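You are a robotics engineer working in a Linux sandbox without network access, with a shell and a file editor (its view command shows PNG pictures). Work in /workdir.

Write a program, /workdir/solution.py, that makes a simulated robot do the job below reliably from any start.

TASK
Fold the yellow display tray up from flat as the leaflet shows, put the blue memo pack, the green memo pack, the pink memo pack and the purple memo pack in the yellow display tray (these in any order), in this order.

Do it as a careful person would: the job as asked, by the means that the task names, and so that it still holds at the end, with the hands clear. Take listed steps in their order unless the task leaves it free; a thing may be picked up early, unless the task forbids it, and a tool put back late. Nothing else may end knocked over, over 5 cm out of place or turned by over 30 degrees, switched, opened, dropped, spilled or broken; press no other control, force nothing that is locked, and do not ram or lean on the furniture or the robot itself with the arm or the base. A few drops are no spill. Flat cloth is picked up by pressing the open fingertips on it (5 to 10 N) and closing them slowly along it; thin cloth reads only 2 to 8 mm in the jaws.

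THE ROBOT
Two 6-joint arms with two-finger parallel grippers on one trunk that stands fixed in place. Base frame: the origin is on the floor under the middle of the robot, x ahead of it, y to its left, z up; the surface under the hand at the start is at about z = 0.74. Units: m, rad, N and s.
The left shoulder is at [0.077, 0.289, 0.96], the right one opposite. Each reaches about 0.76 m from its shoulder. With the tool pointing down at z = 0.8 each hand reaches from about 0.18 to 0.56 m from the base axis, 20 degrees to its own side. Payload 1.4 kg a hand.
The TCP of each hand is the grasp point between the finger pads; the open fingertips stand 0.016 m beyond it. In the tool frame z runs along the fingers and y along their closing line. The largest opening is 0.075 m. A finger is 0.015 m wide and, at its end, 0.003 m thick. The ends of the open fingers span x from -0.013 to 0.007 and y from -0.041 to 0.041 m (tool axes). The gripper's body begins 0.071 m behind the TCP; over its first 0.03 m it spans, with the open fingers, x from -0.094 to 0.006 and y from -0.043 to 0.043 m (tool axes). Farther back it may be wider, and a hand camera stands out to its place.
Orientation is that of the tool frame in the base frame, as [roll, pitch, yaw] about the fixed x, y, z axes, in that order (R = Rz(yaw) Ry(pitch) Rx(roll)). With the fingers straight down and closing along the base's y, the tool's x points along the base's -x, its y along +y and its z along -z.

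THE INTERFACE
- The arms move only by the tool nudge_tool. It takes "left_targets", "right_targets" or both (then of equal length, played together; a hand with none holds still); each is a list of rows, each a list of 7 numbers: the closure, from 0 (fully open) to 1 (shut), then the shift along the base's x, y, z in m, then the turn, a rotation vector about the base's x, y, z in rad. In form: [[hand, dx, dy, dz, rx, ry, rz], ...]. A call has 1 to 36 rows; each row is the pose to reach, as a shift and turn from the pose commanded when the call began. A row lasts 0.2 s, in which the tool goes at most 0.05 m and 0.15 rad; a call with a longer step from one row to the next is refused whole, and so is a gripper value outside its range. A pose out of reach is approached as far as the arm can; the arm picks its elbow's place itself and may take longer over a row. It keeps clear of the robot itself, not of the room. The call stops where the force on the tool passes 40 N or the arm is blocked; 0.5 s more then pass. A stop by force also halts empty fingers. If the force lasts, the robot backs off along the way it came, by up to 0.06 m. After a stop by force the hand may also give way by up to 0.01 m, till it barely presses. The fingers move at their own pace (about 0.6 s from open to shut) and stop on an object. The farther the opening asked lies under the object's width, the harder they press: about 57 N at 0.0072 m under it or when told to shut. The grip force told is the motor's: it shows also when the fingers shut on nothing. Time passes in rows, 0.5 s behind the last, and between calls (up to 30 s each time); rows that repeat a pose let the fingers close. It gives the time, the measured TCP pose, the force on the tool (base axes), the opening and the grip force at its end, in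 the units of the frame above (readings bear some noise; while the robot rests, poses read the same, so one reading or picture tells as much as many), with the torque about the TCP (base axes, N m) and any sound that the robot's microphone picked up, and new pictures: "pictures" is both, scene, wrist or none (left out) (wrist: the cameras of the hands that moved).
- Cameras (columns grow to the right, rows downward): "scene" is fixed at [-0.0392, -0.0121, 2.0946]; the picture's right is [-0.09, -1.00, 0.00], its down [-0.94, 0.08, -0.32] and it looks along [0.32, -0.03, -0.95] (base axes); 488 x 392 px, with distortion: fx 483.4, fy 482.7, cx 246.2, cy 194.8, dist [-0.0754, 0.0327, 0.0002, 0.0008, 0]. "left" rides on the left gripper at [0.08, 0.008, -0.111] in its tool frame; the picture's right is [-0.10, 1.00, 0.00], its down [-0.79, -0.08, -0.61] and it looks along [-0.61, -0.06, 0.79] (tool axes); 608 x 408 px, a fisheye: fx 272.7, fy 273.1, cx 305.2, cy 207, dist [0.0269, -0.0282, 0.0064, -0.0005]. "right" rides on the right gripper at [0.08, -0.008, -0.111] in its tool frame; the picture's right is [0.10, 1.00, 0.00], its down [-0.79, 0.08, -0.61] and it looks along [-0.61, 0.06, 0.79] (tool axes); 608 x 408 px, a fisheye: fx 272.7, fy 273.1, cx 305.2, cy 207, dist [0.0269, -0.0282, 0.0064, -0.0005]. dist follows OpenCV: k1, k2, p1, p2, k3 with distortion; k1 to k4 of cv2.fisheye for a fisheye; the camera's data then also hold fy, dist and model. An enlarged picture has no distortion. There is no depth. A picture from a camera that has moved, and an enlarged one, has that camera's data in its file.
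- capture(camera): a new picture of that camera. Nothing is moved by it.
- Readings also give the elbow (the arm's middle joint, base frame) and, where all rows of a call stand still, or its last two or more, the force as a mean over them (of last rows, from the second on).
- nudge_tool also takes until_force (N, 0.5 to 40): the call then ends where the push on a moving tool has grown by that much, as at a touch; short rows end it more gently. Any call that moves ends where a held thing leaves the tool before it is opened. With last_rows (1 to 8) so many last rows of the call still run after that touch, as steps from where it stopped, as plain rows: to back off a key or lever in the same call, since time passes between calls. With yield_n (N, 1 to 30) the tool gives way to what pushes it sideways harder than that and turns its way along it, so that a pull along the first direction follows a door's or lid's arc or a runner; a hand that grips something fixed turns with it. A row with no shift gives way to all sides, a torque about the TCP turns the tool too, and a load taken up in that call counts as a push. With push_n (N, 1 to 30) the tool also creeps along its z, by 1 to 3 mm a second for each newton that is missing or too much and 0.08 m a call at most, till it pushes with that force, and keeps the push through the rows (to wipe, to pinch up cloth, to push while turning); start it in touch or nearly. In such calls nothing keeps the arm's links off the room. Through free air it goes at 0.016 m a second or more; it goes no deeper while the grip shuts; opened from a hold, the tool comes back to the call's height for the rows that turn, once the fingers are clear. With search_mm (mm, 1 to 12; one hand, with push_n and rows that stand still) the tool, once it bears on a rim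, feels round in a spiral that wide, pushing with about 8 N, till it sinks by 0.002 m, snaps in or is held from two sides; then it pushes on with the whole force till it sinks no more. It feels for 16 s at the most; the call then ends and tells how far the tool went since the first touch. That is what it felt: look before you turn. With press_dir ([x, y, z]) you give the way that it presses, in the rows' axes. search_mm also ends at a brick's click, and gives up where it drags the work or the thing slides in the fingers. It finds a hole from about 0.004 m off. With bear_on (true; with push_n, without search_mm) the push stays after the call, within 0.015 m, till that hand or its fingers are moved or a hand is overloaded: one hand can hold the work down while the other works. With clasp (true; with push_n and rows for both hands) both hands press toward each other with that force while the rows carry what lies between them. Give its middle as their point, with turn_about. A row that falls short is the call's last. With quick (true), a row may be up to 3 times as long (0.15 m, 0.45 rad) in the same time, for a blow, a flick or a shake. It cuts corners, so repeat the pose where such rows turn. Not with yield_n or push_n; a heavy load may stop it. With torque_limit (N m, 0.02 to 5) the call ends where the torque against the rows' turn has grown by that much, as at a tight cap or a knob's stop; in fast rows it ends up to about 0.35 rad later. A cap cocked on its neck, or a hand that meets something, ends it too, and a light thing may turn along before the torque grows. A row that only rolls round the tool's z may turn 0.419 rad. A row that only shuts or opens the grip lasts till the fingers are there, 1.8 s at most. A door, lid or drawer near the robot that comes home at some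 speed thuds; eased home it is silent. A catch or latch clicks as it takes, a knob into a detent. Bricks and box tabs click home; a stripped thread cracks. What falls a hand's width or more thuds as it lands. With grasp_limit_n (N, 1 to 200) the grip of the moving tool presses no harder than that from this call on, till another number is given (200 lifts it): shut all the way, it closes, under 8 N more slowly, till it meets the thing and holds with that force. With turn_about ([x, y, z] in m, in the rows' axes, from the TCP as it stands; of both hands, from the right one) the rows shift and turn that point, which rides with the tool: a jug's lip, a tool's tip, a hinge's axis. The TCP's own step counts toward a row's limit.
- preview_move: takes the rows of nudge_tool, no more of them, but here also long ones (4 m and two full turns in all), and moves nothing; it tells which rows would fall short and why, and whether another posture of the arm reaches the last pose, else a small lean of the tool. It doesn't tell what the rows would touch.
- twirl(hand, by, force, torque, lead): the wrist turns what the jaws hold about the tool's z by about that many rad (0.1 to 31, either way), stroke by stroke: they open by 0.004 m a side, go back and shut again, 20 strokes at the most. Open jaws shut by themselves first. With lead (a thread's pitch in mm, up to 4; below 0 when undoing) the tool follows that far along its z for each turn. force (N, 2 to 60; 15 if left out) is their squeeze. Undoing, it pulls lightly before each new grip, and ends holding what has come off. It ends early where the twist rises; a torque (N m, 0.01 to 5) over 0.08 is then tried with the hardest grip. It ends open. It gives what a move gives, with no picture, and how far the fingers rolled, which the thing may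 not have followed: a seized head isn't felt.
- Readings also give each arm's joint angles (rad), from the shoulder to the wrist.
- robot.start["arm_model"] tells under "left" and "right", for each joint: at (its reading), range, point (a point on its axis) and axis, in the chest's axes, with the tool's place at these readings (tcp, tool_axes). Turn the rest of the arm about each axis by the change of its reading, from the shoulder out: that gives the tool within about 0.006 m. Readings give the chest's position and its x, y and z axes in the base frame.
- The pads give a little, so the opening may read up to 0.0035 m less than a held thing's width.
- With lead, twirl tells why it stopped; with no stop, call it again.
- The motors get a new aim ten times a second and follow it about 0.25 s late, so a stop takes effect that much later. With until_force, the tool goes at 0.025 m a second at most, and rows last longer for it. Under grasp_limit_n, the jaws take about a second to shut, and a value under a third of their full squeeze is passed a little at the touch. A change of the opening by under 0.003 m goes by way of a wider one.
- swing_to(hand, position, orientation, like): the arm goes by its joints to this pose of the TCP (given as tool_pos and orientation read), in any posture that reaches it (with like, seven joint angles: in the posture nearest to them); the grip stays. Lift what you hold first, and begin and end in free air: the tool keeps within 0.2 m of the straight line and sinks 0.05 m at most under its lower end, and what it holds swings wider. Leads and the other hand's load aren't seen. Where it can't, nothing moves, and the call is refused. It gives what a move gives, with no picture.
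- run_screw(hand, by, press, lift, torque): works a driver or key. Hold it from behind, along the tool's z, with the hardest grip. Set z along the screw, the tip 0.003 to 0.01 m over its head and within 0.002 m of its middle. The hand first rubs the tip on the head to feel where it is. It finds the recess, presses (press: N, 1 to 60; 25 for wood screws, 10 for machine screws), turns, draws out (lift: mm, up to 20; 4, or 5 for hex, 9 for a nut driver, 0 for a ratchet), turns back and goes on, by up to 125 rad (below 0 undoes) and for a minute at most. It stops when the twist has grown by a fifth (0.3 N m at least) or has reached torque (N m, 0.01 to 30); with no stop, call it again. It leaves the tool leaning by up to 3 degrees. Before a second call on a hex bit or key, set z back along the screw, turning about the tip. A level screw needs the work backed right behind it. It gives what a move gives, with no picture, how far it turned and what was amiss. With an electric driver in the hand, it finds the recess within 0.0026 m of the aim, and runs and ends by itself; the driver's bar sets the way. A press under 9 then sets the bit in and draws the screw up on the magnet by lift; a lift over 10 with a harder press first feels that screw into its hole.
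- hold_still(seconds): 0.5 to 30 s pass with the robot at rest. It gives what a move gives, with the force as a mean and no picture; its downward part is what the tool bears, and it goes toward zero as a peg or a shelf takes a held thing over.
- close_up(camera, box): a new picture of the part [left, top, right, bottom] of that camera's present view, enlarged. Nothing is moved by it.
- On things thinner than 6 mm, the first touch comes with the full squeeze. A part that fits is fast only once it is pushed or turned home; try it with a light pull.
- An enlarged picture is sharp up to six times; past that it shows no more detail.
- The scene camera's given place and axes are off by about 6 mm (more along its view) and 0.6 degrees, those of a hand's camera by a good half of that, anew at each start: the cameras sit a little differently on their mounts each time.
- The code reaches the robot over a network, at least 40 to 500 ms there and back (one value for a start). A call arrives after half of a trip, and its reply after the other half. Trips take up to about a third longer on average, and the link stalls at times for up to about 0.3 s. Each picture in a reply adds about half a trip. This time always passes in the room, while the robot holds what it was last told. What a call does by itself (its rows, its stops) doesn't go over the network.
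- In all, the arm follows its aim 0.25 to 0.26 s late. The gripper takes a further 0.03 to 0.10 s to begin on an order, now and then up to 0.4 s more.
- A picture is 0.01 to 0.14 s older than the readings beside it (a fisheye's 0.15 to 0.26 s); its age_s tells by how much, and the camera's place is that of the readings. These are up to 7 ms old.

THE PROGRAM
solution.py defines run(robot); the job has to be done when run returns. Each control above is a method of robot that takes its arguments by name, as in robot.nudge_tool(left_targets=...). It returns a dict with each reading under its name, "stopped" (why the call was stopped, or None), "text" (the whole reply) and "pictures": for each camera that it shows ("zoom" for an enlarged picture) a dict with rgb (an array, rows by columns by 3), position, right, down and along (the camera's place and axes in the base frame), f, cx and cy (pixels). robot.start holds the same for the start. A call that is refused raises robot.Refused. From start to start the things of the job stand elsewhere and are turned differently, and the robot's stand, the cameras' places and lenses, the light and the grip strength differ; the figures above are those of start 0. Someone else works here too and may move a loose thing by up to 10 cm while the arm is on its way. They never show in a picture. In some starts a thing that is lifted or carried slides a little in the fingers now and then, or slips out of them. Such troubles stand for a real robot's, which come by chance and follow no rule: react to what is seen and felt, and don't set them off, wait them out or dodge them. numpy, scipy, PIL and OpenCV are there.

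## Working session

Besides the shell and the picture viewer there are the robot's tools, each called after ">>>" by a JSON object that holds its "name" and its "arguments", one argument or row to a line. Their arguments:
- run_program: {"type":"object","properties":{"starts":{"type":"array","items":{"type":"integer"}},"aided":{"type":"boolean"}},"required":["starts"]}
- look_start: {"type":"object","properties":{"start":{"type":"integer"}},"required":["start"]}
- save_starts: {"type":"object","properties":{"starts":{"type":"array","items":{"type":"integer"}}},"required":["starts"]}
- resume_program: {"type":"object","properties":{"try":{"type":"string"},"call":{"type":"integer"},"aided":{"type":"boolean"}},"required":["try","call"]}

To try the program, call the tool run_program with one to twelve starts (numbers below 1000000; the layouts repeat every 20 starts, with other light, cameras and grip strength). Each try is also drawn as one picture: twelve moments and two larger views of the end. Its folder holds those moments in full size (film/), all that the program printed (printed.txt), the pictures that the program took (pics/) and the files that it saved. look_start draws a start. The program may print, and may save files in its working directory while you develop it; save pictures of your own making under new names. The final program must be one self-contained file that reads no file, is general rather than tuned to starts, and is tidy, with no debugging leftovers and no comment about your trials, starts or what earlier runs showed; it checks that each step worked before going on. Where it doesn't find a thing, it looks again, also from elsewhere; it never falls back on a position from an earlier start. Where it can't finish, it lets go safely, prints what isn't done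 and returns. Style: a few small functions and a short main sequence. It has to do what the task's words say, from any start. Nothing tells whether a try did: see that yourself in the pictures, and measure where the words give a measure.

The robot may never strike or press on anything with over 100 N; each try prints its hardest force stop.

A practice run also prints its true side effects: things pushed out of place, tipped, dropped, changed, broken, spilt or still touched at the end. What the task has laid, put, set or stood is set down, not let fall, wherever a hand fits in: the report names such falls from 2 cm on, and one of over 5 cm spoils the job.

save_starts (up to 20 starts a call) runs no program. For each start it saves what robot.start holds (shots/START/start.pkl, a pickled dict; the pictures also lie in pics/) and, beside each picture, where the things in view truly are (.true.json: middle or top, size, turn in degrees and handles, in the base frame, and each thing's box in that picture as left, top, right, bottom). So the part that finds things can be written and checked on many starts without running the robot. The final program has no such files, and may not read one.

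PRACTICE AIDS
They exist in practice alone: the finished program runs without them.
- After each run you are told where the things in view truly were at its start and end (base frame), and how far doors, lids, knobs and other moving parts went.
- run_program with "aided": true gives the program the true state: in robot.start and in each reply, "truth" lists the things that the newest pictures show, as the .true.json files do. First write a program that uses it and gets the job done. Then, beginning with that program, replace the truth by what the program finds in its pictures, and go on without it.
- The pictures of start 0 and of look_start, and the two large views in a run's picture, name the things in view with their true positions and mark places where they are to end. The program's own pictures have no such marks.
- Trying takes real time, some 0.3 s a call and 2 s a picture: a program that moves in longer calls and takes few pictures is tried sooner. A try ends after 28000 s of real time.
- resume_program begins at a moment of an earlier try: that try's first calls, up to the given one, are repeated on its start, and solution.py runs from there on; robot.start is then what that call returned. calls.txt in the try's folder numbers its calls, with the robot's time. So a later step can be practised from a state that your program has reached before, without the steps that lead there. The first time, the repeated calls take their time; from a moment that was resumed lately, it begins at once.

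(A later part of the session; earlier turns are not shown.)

>>> {"name": "run_program", "arguments": {
  "starts": [0],
  "aided": true
}}

```text
start 0: the program ran to its end; ended at 5 s after 10 calls; force stops 0; side effects: none; picture: runs/002_start0/film.png
truly, at the start (base frame, m): yellow display tray middle [0.369, -0.019, 0.741], turned -70.0 degrees; blue memo pack middle [0.377, 0.279, 0.754], turned 156.0 degrees; yellow display tray inside top [0.373, -0.017, 0.743], turned -70.0 degrees; green memo pack middle [0.497, 0.324, 0.754], turned -128.0 degrees; pink memo pack middle [0.265, -0.342, 0.754], turned 105.0 degrees; purple memo pack middle [0.366, -0.422, 0.754], turned -167.0 degrees; yellow display tray left outer wall middle [0.32, 0.115, 0.741], turned to 0.0 degrees (shut 90.0, open 0.0); yellow display tray left wall top middle [0.311, 0.141, 0.741], turned to 0.0 degrees (shut 90.0, open 0.0); yellow display tray left inner wall middle [0.301, 0.166, 0.741], turned to 0.0 degrees (shut 90.0, open 0.0); yellow display tray right outer wall middle [0.418, -0.152, 0.741], turned to 0.0 degrees (shut 90.0, open 0.0); yellow display tray right front ear middle [0.31, -0.211, 0.741], turned to 0.0 degrees (shut 90.0, open 0.0); yellow display tray right wall top middle [0.428, -0.178, 0.741], turned to 0.0 degrees (shut 90.0, open 0.0); yellow display tray right inner wall middle [0.437, -0.203, 0.741], turned to 0.0 degrees (shut 90.0, open 0.0); yellow display tray left front ear middle [0.2, 0.089, 0.741], turned to 0.0 degrees (shut 90.0, open 0.0); yellow display tray left back ear middle [0.428, 0.173, 0.741], turned to 0.0 degrees (shut 90.0, open 0.0); yellow display tray front wall middle [0.253, -0.061, 0.741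], turned to 0.0 degrees (shut 90.0, open 0.0)
truly, at the end (base frame, m): yellow display tray middle [0.369, -0.019, 0.741], turned -70.0 degrees; blue memo pack middle [0.377, 0.279, 0.754], turned 156.0 degrees; yellow display tray inside top [0.373, -0.017, 0.743], turned -70.0 degrees; green memo pack middle [0.497, 0.324, 0.754], turned -128.0 degrees; pink memo pack middle [0.265, -0.342, 0.754], turned 105.0 degrees; purple memo pack middle [0.366, -0.422, 0.754], turned -167.0 degrees; yellow display tray right front ear middle [0.31, -0.211, 0.741], turned to 0.0 degrees (shut 90.0, open 0.0); yellow display tray left inner wall middle [0.301, 0.166, 0.741], turned to 0.0 degrees (shut 90.0, open 0.0); yellow display tray right inner wall middle [0.437, -0.203, 0.741], turned to 0.0 degrees (shut 90.0, open 0.0); yellow display tray left back ear middle [0.428, 0.173, 0.741], turned to 0.0 degrees (shut 90.0, open 0.0); yellow display tray left wall top middle [0.311, 0.141, 0.741], turned to 0.0 degrees (shut 90.0, open 0.0); yellow display tray right wall top middle [0.428, -0.178, 0.741], turned to 0.0 degrees (shut 90.0, open 0.0); yellow display tray left outer wall middle [0.32, 0.115, 0.741], turned to 0.0 degrees (shut 90.0, open 0.0); yellow display tray right outer wall middle [0.418, -0.152, 0.741], turned to 0.0 degrees (shut 90.0, open 0.0); yellow display tray left front ear middle [0.2, 0.089, 0.741], turned to 0.0 degrees (shut 90.0, open 0.0); yellow display tray right back ear middle [0.538, -0.127, 0.741], turned to 0.0 degrees (shut 90.0, open 0.0)
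truly, parts that move: yellow display tray left outer wall turns from 90 (shut) to 0 (open) degrees: 0 at the start, 0 to 0 on the way, 0 at the end; yellow display tray left wall top turns from 90 (shut) to 0 (open) degrees: 0 at the start, 0 to 0 on the way, 0 at the end; yellow display tray left inner wall turns from 90 (shut) to 0 (open) degrees: 0 at the start, 0 to 0 on the way, 0 at the end; yellow display tray right outer wall turns from 90 (shut) to 0 (open) degrees: 0 at the start, 0 to 0 on the way, 0 at the end; yellow display tray right front ear turns from 90 (shut) to 0 (open) degrees: 0 at the start, 0 to 0 on the way, 0 at the end; yellow display tray right wall top turns from 90 (shut) to 0 (open) degrees: 0 at the start, 0 to 0 on the way, 0 at the end; yellow display tray right inner wall turns from 90 (shut) to 0 (open) degrees: 0 at the start, 0 to 0 on the way, 0 at the end; yellow display tray left front ear turns from 90 (shut) to 0 (open) degrees: 0 at the start, 0 to 0 on the way, 0 at the end
z': [0.74, 0.767]}
{'name': 'pink memo pack', 'centre': [0.265, -0.342, 0.754], 'size': [0.056, 0.085, 0.027], 'yaw': 105.0, 'tilt': 0, 'foot_top_z': [0.74, 0.767]}
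{'name': 'purple memo pack', 'centre': [0.366, -0.422, 0.754], 'size': [0.056, 0.085, 0.027], 'yaw': -167.0, 'tilt': 0, 'foot_top_z': [0.74, 0.767]}
{'name': 'yellow display tray right front ear', 'centre': [0.31, -0.211, 0.741], 'handles': [[0.328, -0.249, 0.741]], 'moves': 'turns', 'axis': [-0.94, -0.34, 0.0], 'pivot': [0.293, -0.169, 0.741], 'now': 0.0, 'shut_open': [90.0, 0.0]}
{'name': 'yellow display tray left inner wall', 'centre': [0.301, 0.166, 0.741], 'handles': [[0.296, 0.181, 0.741]], 'moves': 'turns', 'axis': [0.94, 0.34, 0.0], 'pivot': [0.309, 0.144, 0.741], 'now': 0.0, 'shut_open': [90.0, 0.0]}
{'name': 'yellow display tray right inner wall', 'centre': [0.437, -0.203, 0.741], 'handles': [[0.442, -0.218, 0.741]], 'moves': 'turns', 'axis': [-0.94, -0.34, 0.0], 'pivot': [0.429, -0.181, 0.741], 'now': 0.0, 'shut_open': [90.0, 0.0]}
{'name': 'yellow display tray left back ear', 'centre': [0.428, 0.173, 0.741], 'handles': [[0.41, 0.212, 0.741]], 'moves': 'turns', 'axis': [0.94, 0.34, 0.0], 'pivot': [0.446, 0.132, 0.741], 'now': 0.0, 'shut_open': [90.0, 0.0]}
{'name': 'yellow display tray left wall top', 'centre': [0.311, 0.141, 0.741], 'moves': 'turns', 'axis': [0.94, 0.34, 0.0], 'pivot': [0.312, 0.137, 0.741], 'now': 0.0, 'shut_open': [90.0, 0.0]}
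{'name': 'yellow display tray right wall top', 'centre': [0.428, -0.178, 0.741], 'moves': 'turns', 'axis': [-0.94, -0.34, 0.0], 'pivot': [0.426, -0.175, 0.741], 'now': 0.0, 'shut_open': [90.0, 0.0]}
{'name': 'yellow display tray left outer wall', 'centre': [0.32, 0.115, 0.741], 'moves': 'turns', 'axis': [0.94, 0.34, 0.0], 'pivot': [0.328, 0.092, 0.741], 'now': 0.0, 'shut_open': [90.0, 0.0]}
{'name': 'yellow display tray right outer wall', 'centre': [0.418, -0.152, 0.741], 'moves': 'turns', 'axis': [-0.94, -0.34, 0.0], 'pivot': [0.41, -0.13, 0.741], 'now': 0.0, 'shut_open': [90.0, 0.0]}
{'name': 'yellow display tray left front ear', 'centre': [0.2, 0.089, 0.741], 'handles': [[0.189, 0.13, 0.741]], 'moves': 'turns', 'axis': [0.94, 0.34, 0.0], 'pivot': [0.213, 0.047, 0.741], 'now': 0.0, 'shut_open': [90.0, 0.0]}
{'name': 'yellow display tray right back ear', 'centre': [0.538, -0.127, 0.741], 'handles': [[0.549, -0.167, 0.741]], 'moves': 'turns', 'axis': [-0.94, -0.34, 0.0], 'pivot': [0.525, -0.084, 0.741], 'now': 0.0, 'shut_open': [90.0, 0.0]}
```

```bash
cd /workdir; ls -R runs/002_start0; cat runs/002_start0/calls.txt; cut -c1-600 runs/002_start0/printed.txt | head -50
```

```text
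runs/002_start0:
calls.txt
film
film.png
pics
printed.txt
solution.py

runs/002_start0/film:
00_0s.png
01_0s.png
02_2s.png
03_2s.png
04_2s.png
05_2s.png
06_5s.png
07_5s.png
08_5s.png
09_5s.png
10_5s.png
11_5s.png

runs/002_start0/pics:
000_left.json
000_left.png
000_right.json
000_right.png
000_scene.json
000_scene.png
001_left.json
001_left.png
001_right.json
001_right.png
001_scene.json
001_scene.png
002_zoom.json
002_zoom.png
003_zoom.json
003_zoom.png
004_zoom.json
004_zoom.png
005_zoom.json
005_zoom.png
006_zoom.json
006_zoom.png
007_zoom.json
007_zoom.png
008_zoom.json
008_zoom.png
009_zoom.json
009_zoom.png
010_scene.json
010_scene.png
1 2.2 s nudge_tool
2 2.7 s close_up
3 3.0 s close_up
4 3.3 s close_up
5 3.6 s close_up
6 3.9 s close_up
7 4.1 s close_up
8 4.4 s close_up
9 4.7 s close_up
10 5.0 s capture
[{'name': 'yellow display tray', 'centre': [0.369, -0.019, 0.741], 'size': [0.236, 0.198, 0.003], 'yaw': -70.0, 'tilt': 0, 'foot_top_z': [0.74, 0.743]}, {'name': 'blue memo pack', 'centre': [0.377, 0.279, 0.754], 'size': [0.056, 0.085, 0.027], 'yaw': 156.0, 'tilt': 0, 'foot_top_z': [0.74, 0.767]}, {'name': 'yellow display tray inside', 'top': [0.373, -0.017, 0.743], 'size': [0.192, 0.171], 'yaw': -70.0}, {'name': 'green memo pack', 'centre': [0.497, 0.324, 0.754], 'size': [0.056, 0.085, 0.027], 'yaw': -128.0, 'tilt': 0, 'foot_top_z': [0.74, 0.767]}, {'name': 'pink memo pack', 'centre': [0.265,
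clock: 2.2
left_tool_pos: [0.3158, 0.4189, 0.9526]
left_orientation: [3.133, 0.011, -3.115]
left_contact_force: [-3.4, -0.7, -0.9]
left_torque: [0.02, 0.02, 0.03]
left_grip_width: 0.075
left_gripper_force: 0.1
left_joint angles: [-0.379, 0.187, 0.0, 1.728, 1.215, 1.574, -0.353]
left_elbow: [0.1238, 0.3261, 1.219]
right_tool_pos: [0.3526, -0.4405, 0.9514]
right_orientation: [-3.133, 0.002, 3.121]
right_contact_force: [-5.9, 1.5, -1.9]
right_torque: [0.03, -0.03, -0.03]
right_grip_width: 0.075
right_gripper_force: 0.0
right_joint angles: [-0.394, 0.358, 0.0, 1.517, 1.264, 1.578, -0.374]
right_elbow: [0.1639, -0.3431, 1.207]
left joints allow a turn about the tool's z of: [1.745, -2.618]
right joints allow a turn about the tool's z of: [2.618, -1.571]
chest position: [-0.0001, 0.0001, 0.9599]
chest axes: [[1.0, 0.0, 0.0], [0.0, 1.0, 0.0], [0.0, 0.0, 1.0]]
2.84 times; it has an f, cx and cy of its own {'position': array([-0.0392, -0.0121,  2.0946]), 'right': array([-0.0858, -0.9963,  0.    ]), 'down': array([-0.9431,  0.0812, -0.3224]), 'along': array([ 0.3212, -0.0277, -0.9466]), 'f': 1371.1, 'cx': 348.4, 'cy': 489.3, 'age_s': 0.062, 'rgb': (392, 488, 3)}
5.86 times; it has an f, cx and cy of its own {'position': array([-0.0392, -0.0121,  2.0946]), 'right': array([-0.0858, -0.9963,  0.    ]), 'down': array([-0.9431,  0.0812, -0.3224]), 'along': array([ 0.3212, -0.0277, -0.9466]), 'f': 2834.4, 'cx': 689.0, 'cy': 889.9, 'age_s': 0.075, 'rgb': (392, 488, 3)}
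5.70 times; it has an f, cx and cy of its own {'position': array([-0.0392, -0.0121,  2.0946]), 'right': array([-0.0858, -0.9963,  0.    ]), 'down': array([-0.9431,  0.0812, -0.3224]), 'along': array([ 0.3212, -0.0277, -0.9466]), 'f': 2756.8, 'cx': 236.5, 'cy': 855.0, 'age_s': 0.089, 'rgb': (392, 488, 3)}
5.09 times; it has an f, cx and cy of its own {'position': array([-0.0392, -0.0121,  2.0946]), 'right': array([-0.0858, -0.9963,  0.    ]), 'down': array([-0.9431,  0.0812, -0.3224]), 'along': array([ 0.3212, -0.0277, -0.9466]), 'f': 2458.8, 'cx': 595.9, 'cy': 594.4, 'age_s': 0.102, 'rgb': (392, 488, 3)}
5.72 times; it has an f, cx and cy of its own {'position': array([-0.0392, -0.0121,  2.0946]), 'right': array([-0.0858, -0.9963,  0.    ]), 'down': array([-0.9431,  0.0812, -0.3224]), 'along': array([ 0.3212, -0.0277, -0.9466]), 'f': 2764.9, 'cx': 236.8, 'cy': 625.6, 'age_s': 0.058, 'rgb': (392, 488, 3)}
2.55 times; it has an f, cx and cy of its own {'position': array([-0.0392, -0.0121,  2.0946]), 'right': array([-0.0858, -0.9963,  0.    ]), 'down': array([-0.9431,  0.0812, -0.3224]), 'along': array([ 0.3212, -0.0277, -0.9466]), 'f': 1234.2, 'cx': 273.0, 'cy': 143.7, 'age_s': 0.071, 'rgb': (392, 488, 3)}
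3.89 times; it has an f, cx and cy of its own {'position': array([-0.0392, -0.0121,  2.0946]), 'right': array([-0.0858, -0.9963,  0.    ]), 'down': array([-0.9431,  0.0812, -0.3224]), 'along': array([ 0.3212, -0.0277, -0.9466]), 'f': 1880.1, 'cx': 483.2, 'cy': 57.8, 'age_s': 0.084, 'rgb': (392, 488, 3)}
3.90 times; it has an f, cx and cy of its own {'position': array([-0.0392, -0.0121,  2.0946]), 'right': array([-0.0858, -0.9963,  0.    ]), 'down': array([-0.9431,  0.0812, -0.3224]), 'along': array([ 0.3212, -0.0277, -0.9466]), 'f': 1886.3, 'cx': 111.7, 'cy': 195.1, 'age_s': 0.087, 'rgb': (392, 488, 3)}
{'name': 'yellow display tray', 'centre': [0.369, -0.019, 0.741], 'size': [0.236, 0.198, 0.003], 'yaw': -70.0, 'tilt': 0, 'foot_top_z': [0.74, 0.743]}
{'name': 'blue memo pack', 'centre': [0.377, 0.279, 0.754], 'size': [0.056, 0.085, 0.027], 'yaw': 156.0, 'tilt': 0, 'foot_top_z': [0.74, 0.767]}
{'name': 'yellow display tray inside', 'top': [0.373, -0.017, 0.743], 'size': [0.192, 0.171], 'yaw': -70.0}
{'name': 'green memo pack', 'centre': [0.497, 0.324, 0.754], 'size': [0.056, 0.085, 0.027], 'yaw': -128.0, 'tilt': 0, 'foot_top_z': [0.74, 0.767]}
{'name': 'pink memo pack', 'centre': [0.265, -0.342, 0.754], 'size': [0.056, 0.085, 0.027], 'yaw': 105.0, 'tilt': 0, 'foot_top_z': [0.74, 0.767]}
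{'name': 'purple memo pack', 'centre': [0.366, -0.422, 0.754], 'size': [0.056, 0.085, 0.027], 'yaw': -167.0, 'tilt': 0, 'foot_top_z': [0.74, 0.767]}
{'name': 'yellow display tray right front ear', 'centre': [0.31, -0.211, 0.741], 'handles': [[0.328, -0.249, 0.741]], 'moves': 'turns', 'axis': [-0.94, -0.34, 0.0], 'pivot': [0.293, -0.169, 0.741], 'now': 0.0, 'shut_open': [90.0, 0.0]}
{'name': 'yellow display tray left inner wall', 'centre': [0.301, 0.166, 0.741], 'handles': [[0.296, 0.181, 0.741]], 'moves': 'turns', 'axis': [0.94, 0.34, 0.0], 'pivot': [0.309, 0.144, 0.741], 'now': 0.0, 'shut_open': [90.0, 0.0]}
{'name': 'yellow display tray right inner wall', 'centre': [0.437, -0.203, 0.741], 'handles': [[0.442, -0.218, 0.741]], 'moves': 'turns', 'axis': [-0.94, -0.34, 0.0], 'pivot': [0.429, -0.181, 0.741], 'now': 0.0, 'shut_open': [90.0, 0.0]}
{'name': 'yellow display tray left back ear', 'centre': [0.428, 0.173, 0.741], 'handles': [[0.41, 0.212, 0.741]], 'moves': 'turns', 'axis': [0.94, 0.34, 0.0], 'pivot': [0.446, 0.132, 0.741], 'now': 0.0, 'shut_open': [90.0, 0.0]}
{'name': 'yellow display tray left wall top', 'centre': [0.311, 0.141, 0.741], 'moves': 'turns', 'axis': [0.94, 0.34, 0.0], 'pivot': [0.312, 0.137, 0.741], 'now': 0.0, 'shut_open': [90.0, 0.0]}
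{'name': 'yellow display tray right wall top', 'centre': [0.428, -0.178, 0.741], 'moves': 'turns', 'axis': [-0.94, -0.34, 0.0], 'pivot': [0.426, -0.175, 0.741], 'now': 0.0, 'shut_open': [90.0, 0.0]}
{'name': 'yellow display tray left outer wall', 'centre': [0.32, 0.115, 0.741], 'moves': 'turns', 'axis': [0.94, 0.34, 0.0], 'pivot': [0.328, 0.092, 0.741], 'now': 0.0, 'shut_open': [90.0, 0.0]}
{'name': 'yellow display tray right outer wall', 'centre': [0.418, -0.152, 0.741], 'moves': 'turns', 'axis': [-0.94, -0.34, 0.0], 'pivot': [0.41, -0.13, 0.741], 'now': 0.0, 'shut_open': [90.0, 0.0]}
{'name': 'yellow display tray left front ear', 'centre': [0.2, 0.089, 0.741], 'handles': [[0.189, 0.13, 0.741]], 'moves': 'turns', 'axis': [0.94, 0.34, 0.0], 'pivot': [0.213, 0.047, 0.741], 'now': 0.0, 'shut_open': [90.0, 0.0]}
{'name': 'yellow display tray right back ear', 'centre': [0.538, -0.127, 0.741], 'handles': [[0.549, -0.167, 0.741]], 'moves': 'turns', 'axis': [-0.94, -0.34, 0.0], 'pivot': [0.525, -0.084, 0.741], 'now': 0.0, 'shut_open': [90.0, 0.0]}
```

```bash
cd /workdir; cat > mont.py <<'E'
import sys
from PIL import Image, ImageDraw
def mont(out,files,cols,scale=1.0):
    ims=[Image.open(f).convert('RGB') for f in files]
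    ims=[i.resize((int(i.width*scale),int(i.height*scale)),Image.LANCZOS) for i in ims]
    w=max(i.width for i in ims);h=max(i.height for i in ims)
    W=Image.new('RGB',(w*cols,h*((len(ims)+cols-1)//cols)))
    for j,i in enumerate(ims):
        ImageDraw.Draw(i).text((3,3),'/'.join(files[j].split('/')[-3::2]),fill=(255,0,0))
        W.paste(i,((j%cols)*w,(j//cols)*h))
    W.save(out)
if __name__=='__main__':
    mont(sys.argv[1],sys.argv[4:],int(sys.argv[2]),float(sys.argv[3]))
E
P=runs/002_start0/pics; python3 mont.py v/a.png 2 2 $P/00[3-6]_zoom.png; python3 mont.py v/b.png 2 1.6 $P/00[2789]_zoom.png
```

```text
(no output)
```

View /workdir/v/a.png

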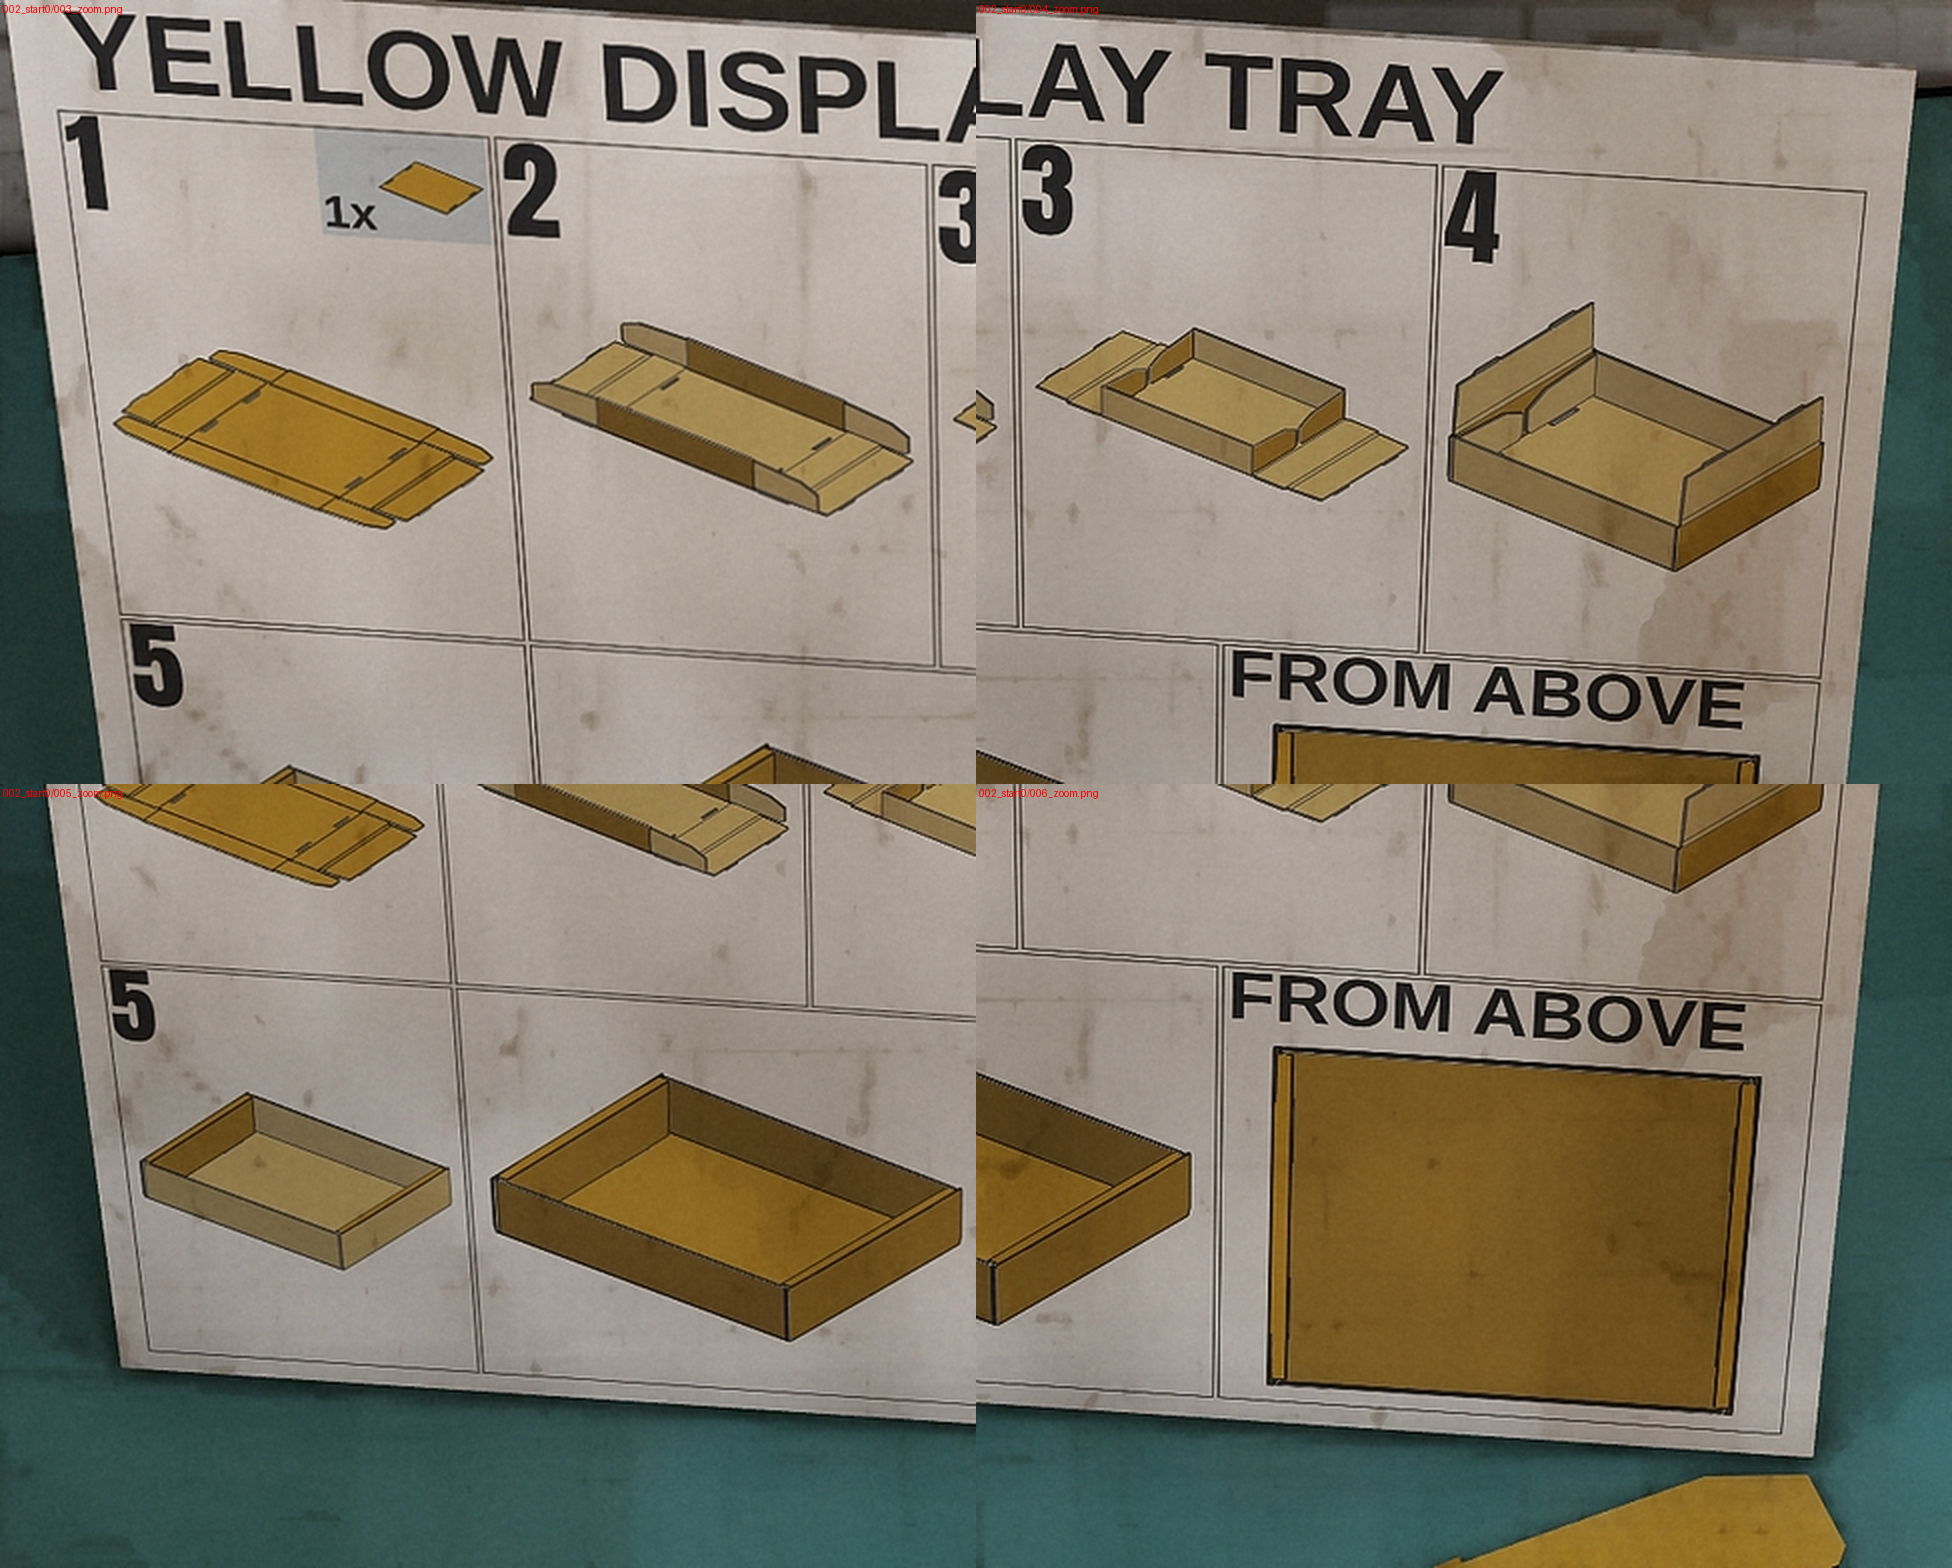

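View /workdir/v/b.png

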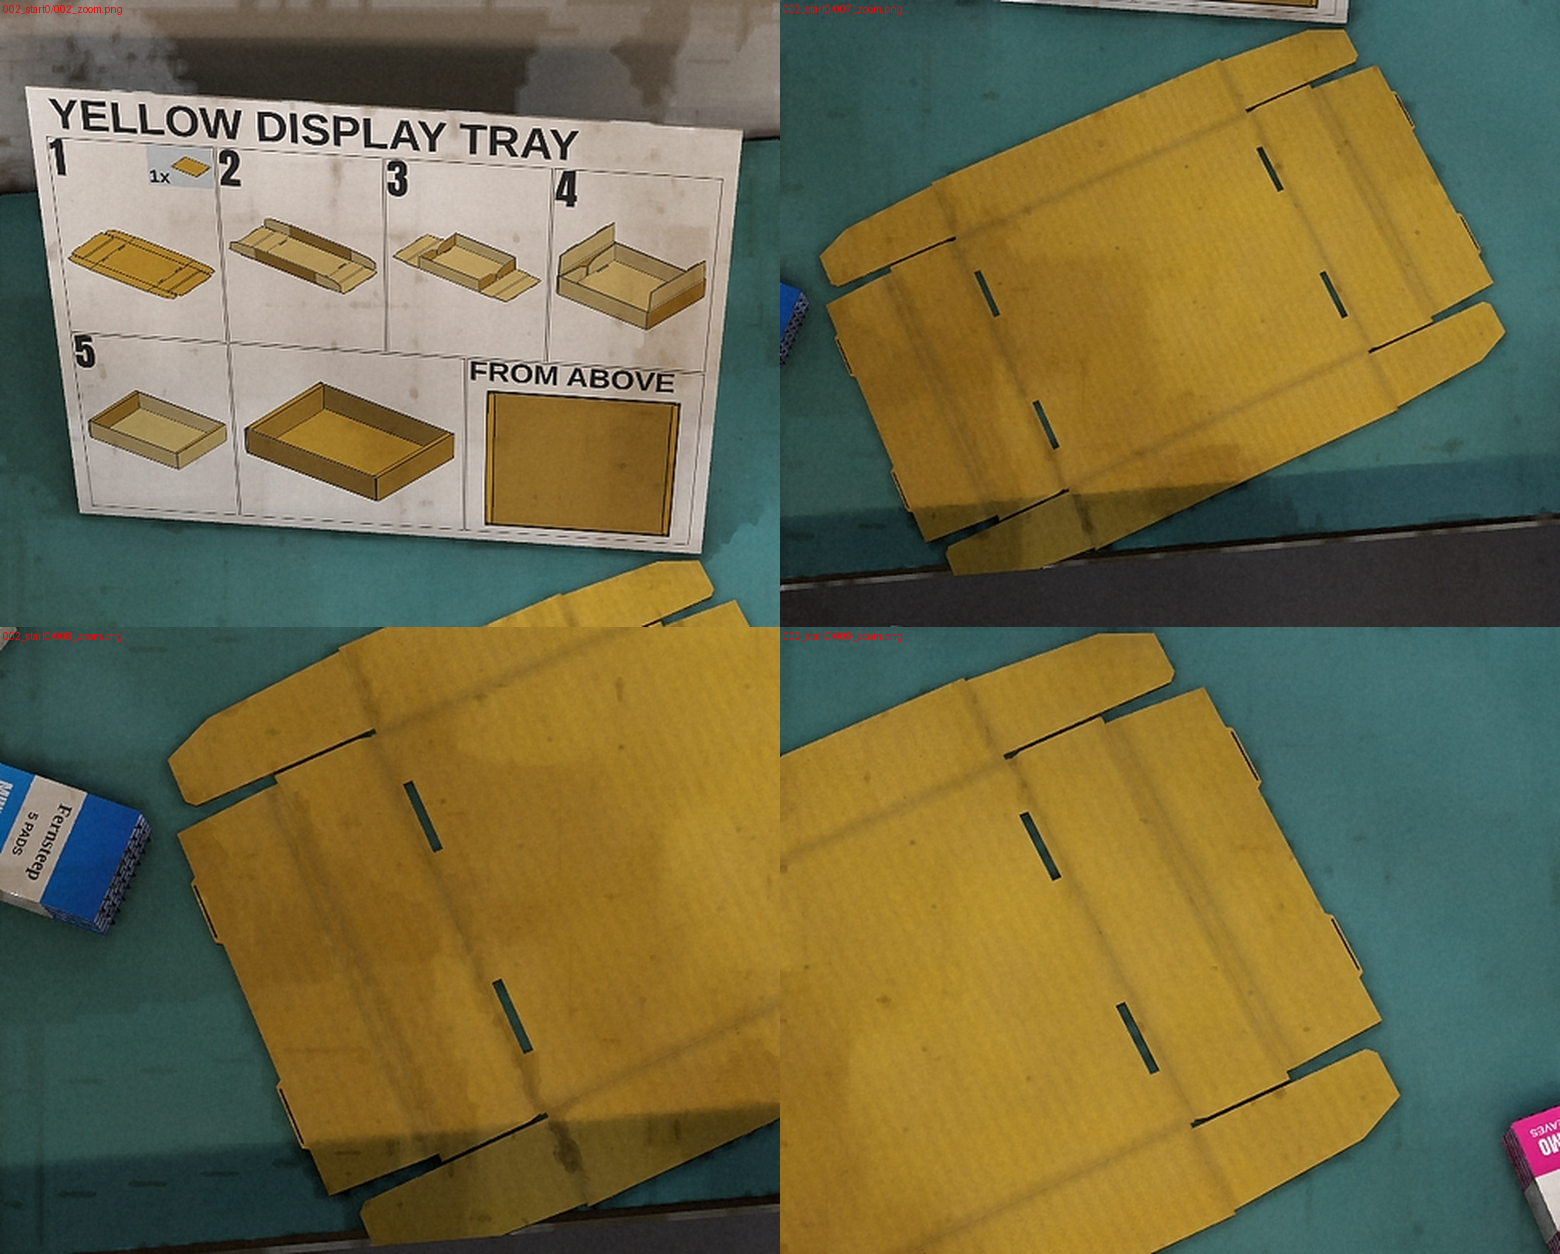

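```bash
cd /workdir; cat > cam.py <<'E'
import numpy as np, cv2, json
from PIL import Image
def load(path):
    p=json.load(open(path.replace('.png','.json')))
    p={k:(np.array(v) if isinstance(v,list) else v) for k,v in p.items()}
    p['rgb']=np.array(Image.open(path).convert('RGB'))
    return p
def axes(p):
    R=np.array([p['right'],p['down'],p['along']],float).T
    U,_,V=np.linalg.svd(R); return U@V
def pix(p,Q):
    m=p.get('model'); f=p['f']; fy=p.get('fy',f)
    x,y,z=Q[...,0],Q[...,1],Q[...,2]
    if m=='fisheye':
        r=np.hypot(x,y)+1e-12; t=np.arctan2(r,z); k=p['dist']; t2=t*t
        s=t*(1+t2*(k[0]+t2*(k[1]+t2*(k[2]+t2*k[3]))))/r
        a,b=x*s,y*s
    else:
        a,b=x/z,y/z
        if m=='radial':
            k1,k2,p1,p2,k3=p['dist']; r2=a*a+b*b; s=1+r2*(k1+r2*(k2+r2*k3))
            a,b=a*s+2*p1*a*b+p2*(r2+2*a*a), b*s+p1*(r2+2*b*b)+2*p2*a*b
    return np.stack([p['cx']+f*a,p['cy']+fy*b],-1)
def proj(p,P):
    return pix(p,(np.asarray(P,float)-p['position'])@axes(p))
E
cat > rect.py <<'E'
from cam import *
c=np.array([0.369,-0.019]); a=np.radians(20.1)
U=np.array([np.cos(a),np.sin(a)]);V=np.array([-np.sin(a),np.cos(a)])
for n,(v0,v1) in (('008',(0.24,0.06)),('009',(-0.06,-0.24))):
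    p=load(f'runs/002_start0/pics/{n}_zoom.png')
    s=5000
    u=0.16-np.arange(int(0.32*s))/s; v=v0-np.arange(int((v0-v1)*s))/s
    uu,vv=np.meshgrid(u,v,indexing='ij')
    P=np.dstack([c[0]+uu*U[0]+vv*V[0],c[1]+uu*U[1]+vv*V[1],0*uu+0.743])
    m=proj(p,P).astype(np.float32)
    im=cv2.remap(p['rgb'],m[...,0],m[...,1],cv2.INTER_CUBIC)
    for i in range(0,im.shape[0],50):
        for j in range(0,im.shape[1],50): cv2.circle(im,(j,i),1,(255,255,255),-1)
        cv2.putText(im,str(round(u[i]*1000)),(2,i),0,0.4,(255,255,255))
    for j in range(0,im.shape[1],50): cv2.putText(im,str(round(v[j]*1000)),(j,12),0,0.4,(255,255,255))
    Image.fromarray(im).save(f'v/r{n}.png')
E
python3 rect.py; python3 mont.py v/a.png 2 1 v/r008.png v/r009.png
cat > solution.py <<'E'
import numpy as np
def run(robot):
    r=robot.nudge_tool(left_targets=[[0,0,0.03*i,0,0,0,0] for i in range(1,9)],right_targets=[[0,0,-0.01*i,-0.015*i,0,0,0] for i in range(1,9)],pictures='both')
    def z(r):
        p=robot.start['pictures']['scene']
        Q=(np.array(r['right_tool_pos'])+[0.0,0,0.06]-p['position'])@np.array([p['right'],p['down'],p['along']]).T
        x,y=p['cx']+p['f']*Q[0]/Q[2],p['cy']+p['f']*Q[1]/Q[2]
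        robot.close_up(camera='scene',box=[int(x-90),int(y-80),int(x+90),int(y+64)])
        Q=(np.array(r['right_tool_pos'])+[0.0,0,0.01]-p['position'])@np.array([p['right'],p['down'],p['along']]).T
        x,y=p['cx']+p['f']*Q[0]/Q[2],p['cy']+p['f']*Q[1]/Q[2]
        robot.close_up(camera='scene',box=[int(x-42),int(y-34),int(x+42),int(y+34)])
        print(r['text'])
    r=robot.nudge_tool(right_targets=[[1,0,0,0,0,0,-0.47*i/4] for i in range(1,5)],pictures='wrist');z(r)
    r=robot.nudge_tool(right_targets=[[1,0,0,0,0,0,-1.57*i/12] for i in range(1,13)],pictures='wrist');z(r)
    r=robot.nudge_tool(right_targets=[[0,0,0,0,0,0,0] for i in range(1,3)],pictures='wrist');z(r)
E
```

```text
(no output)
```

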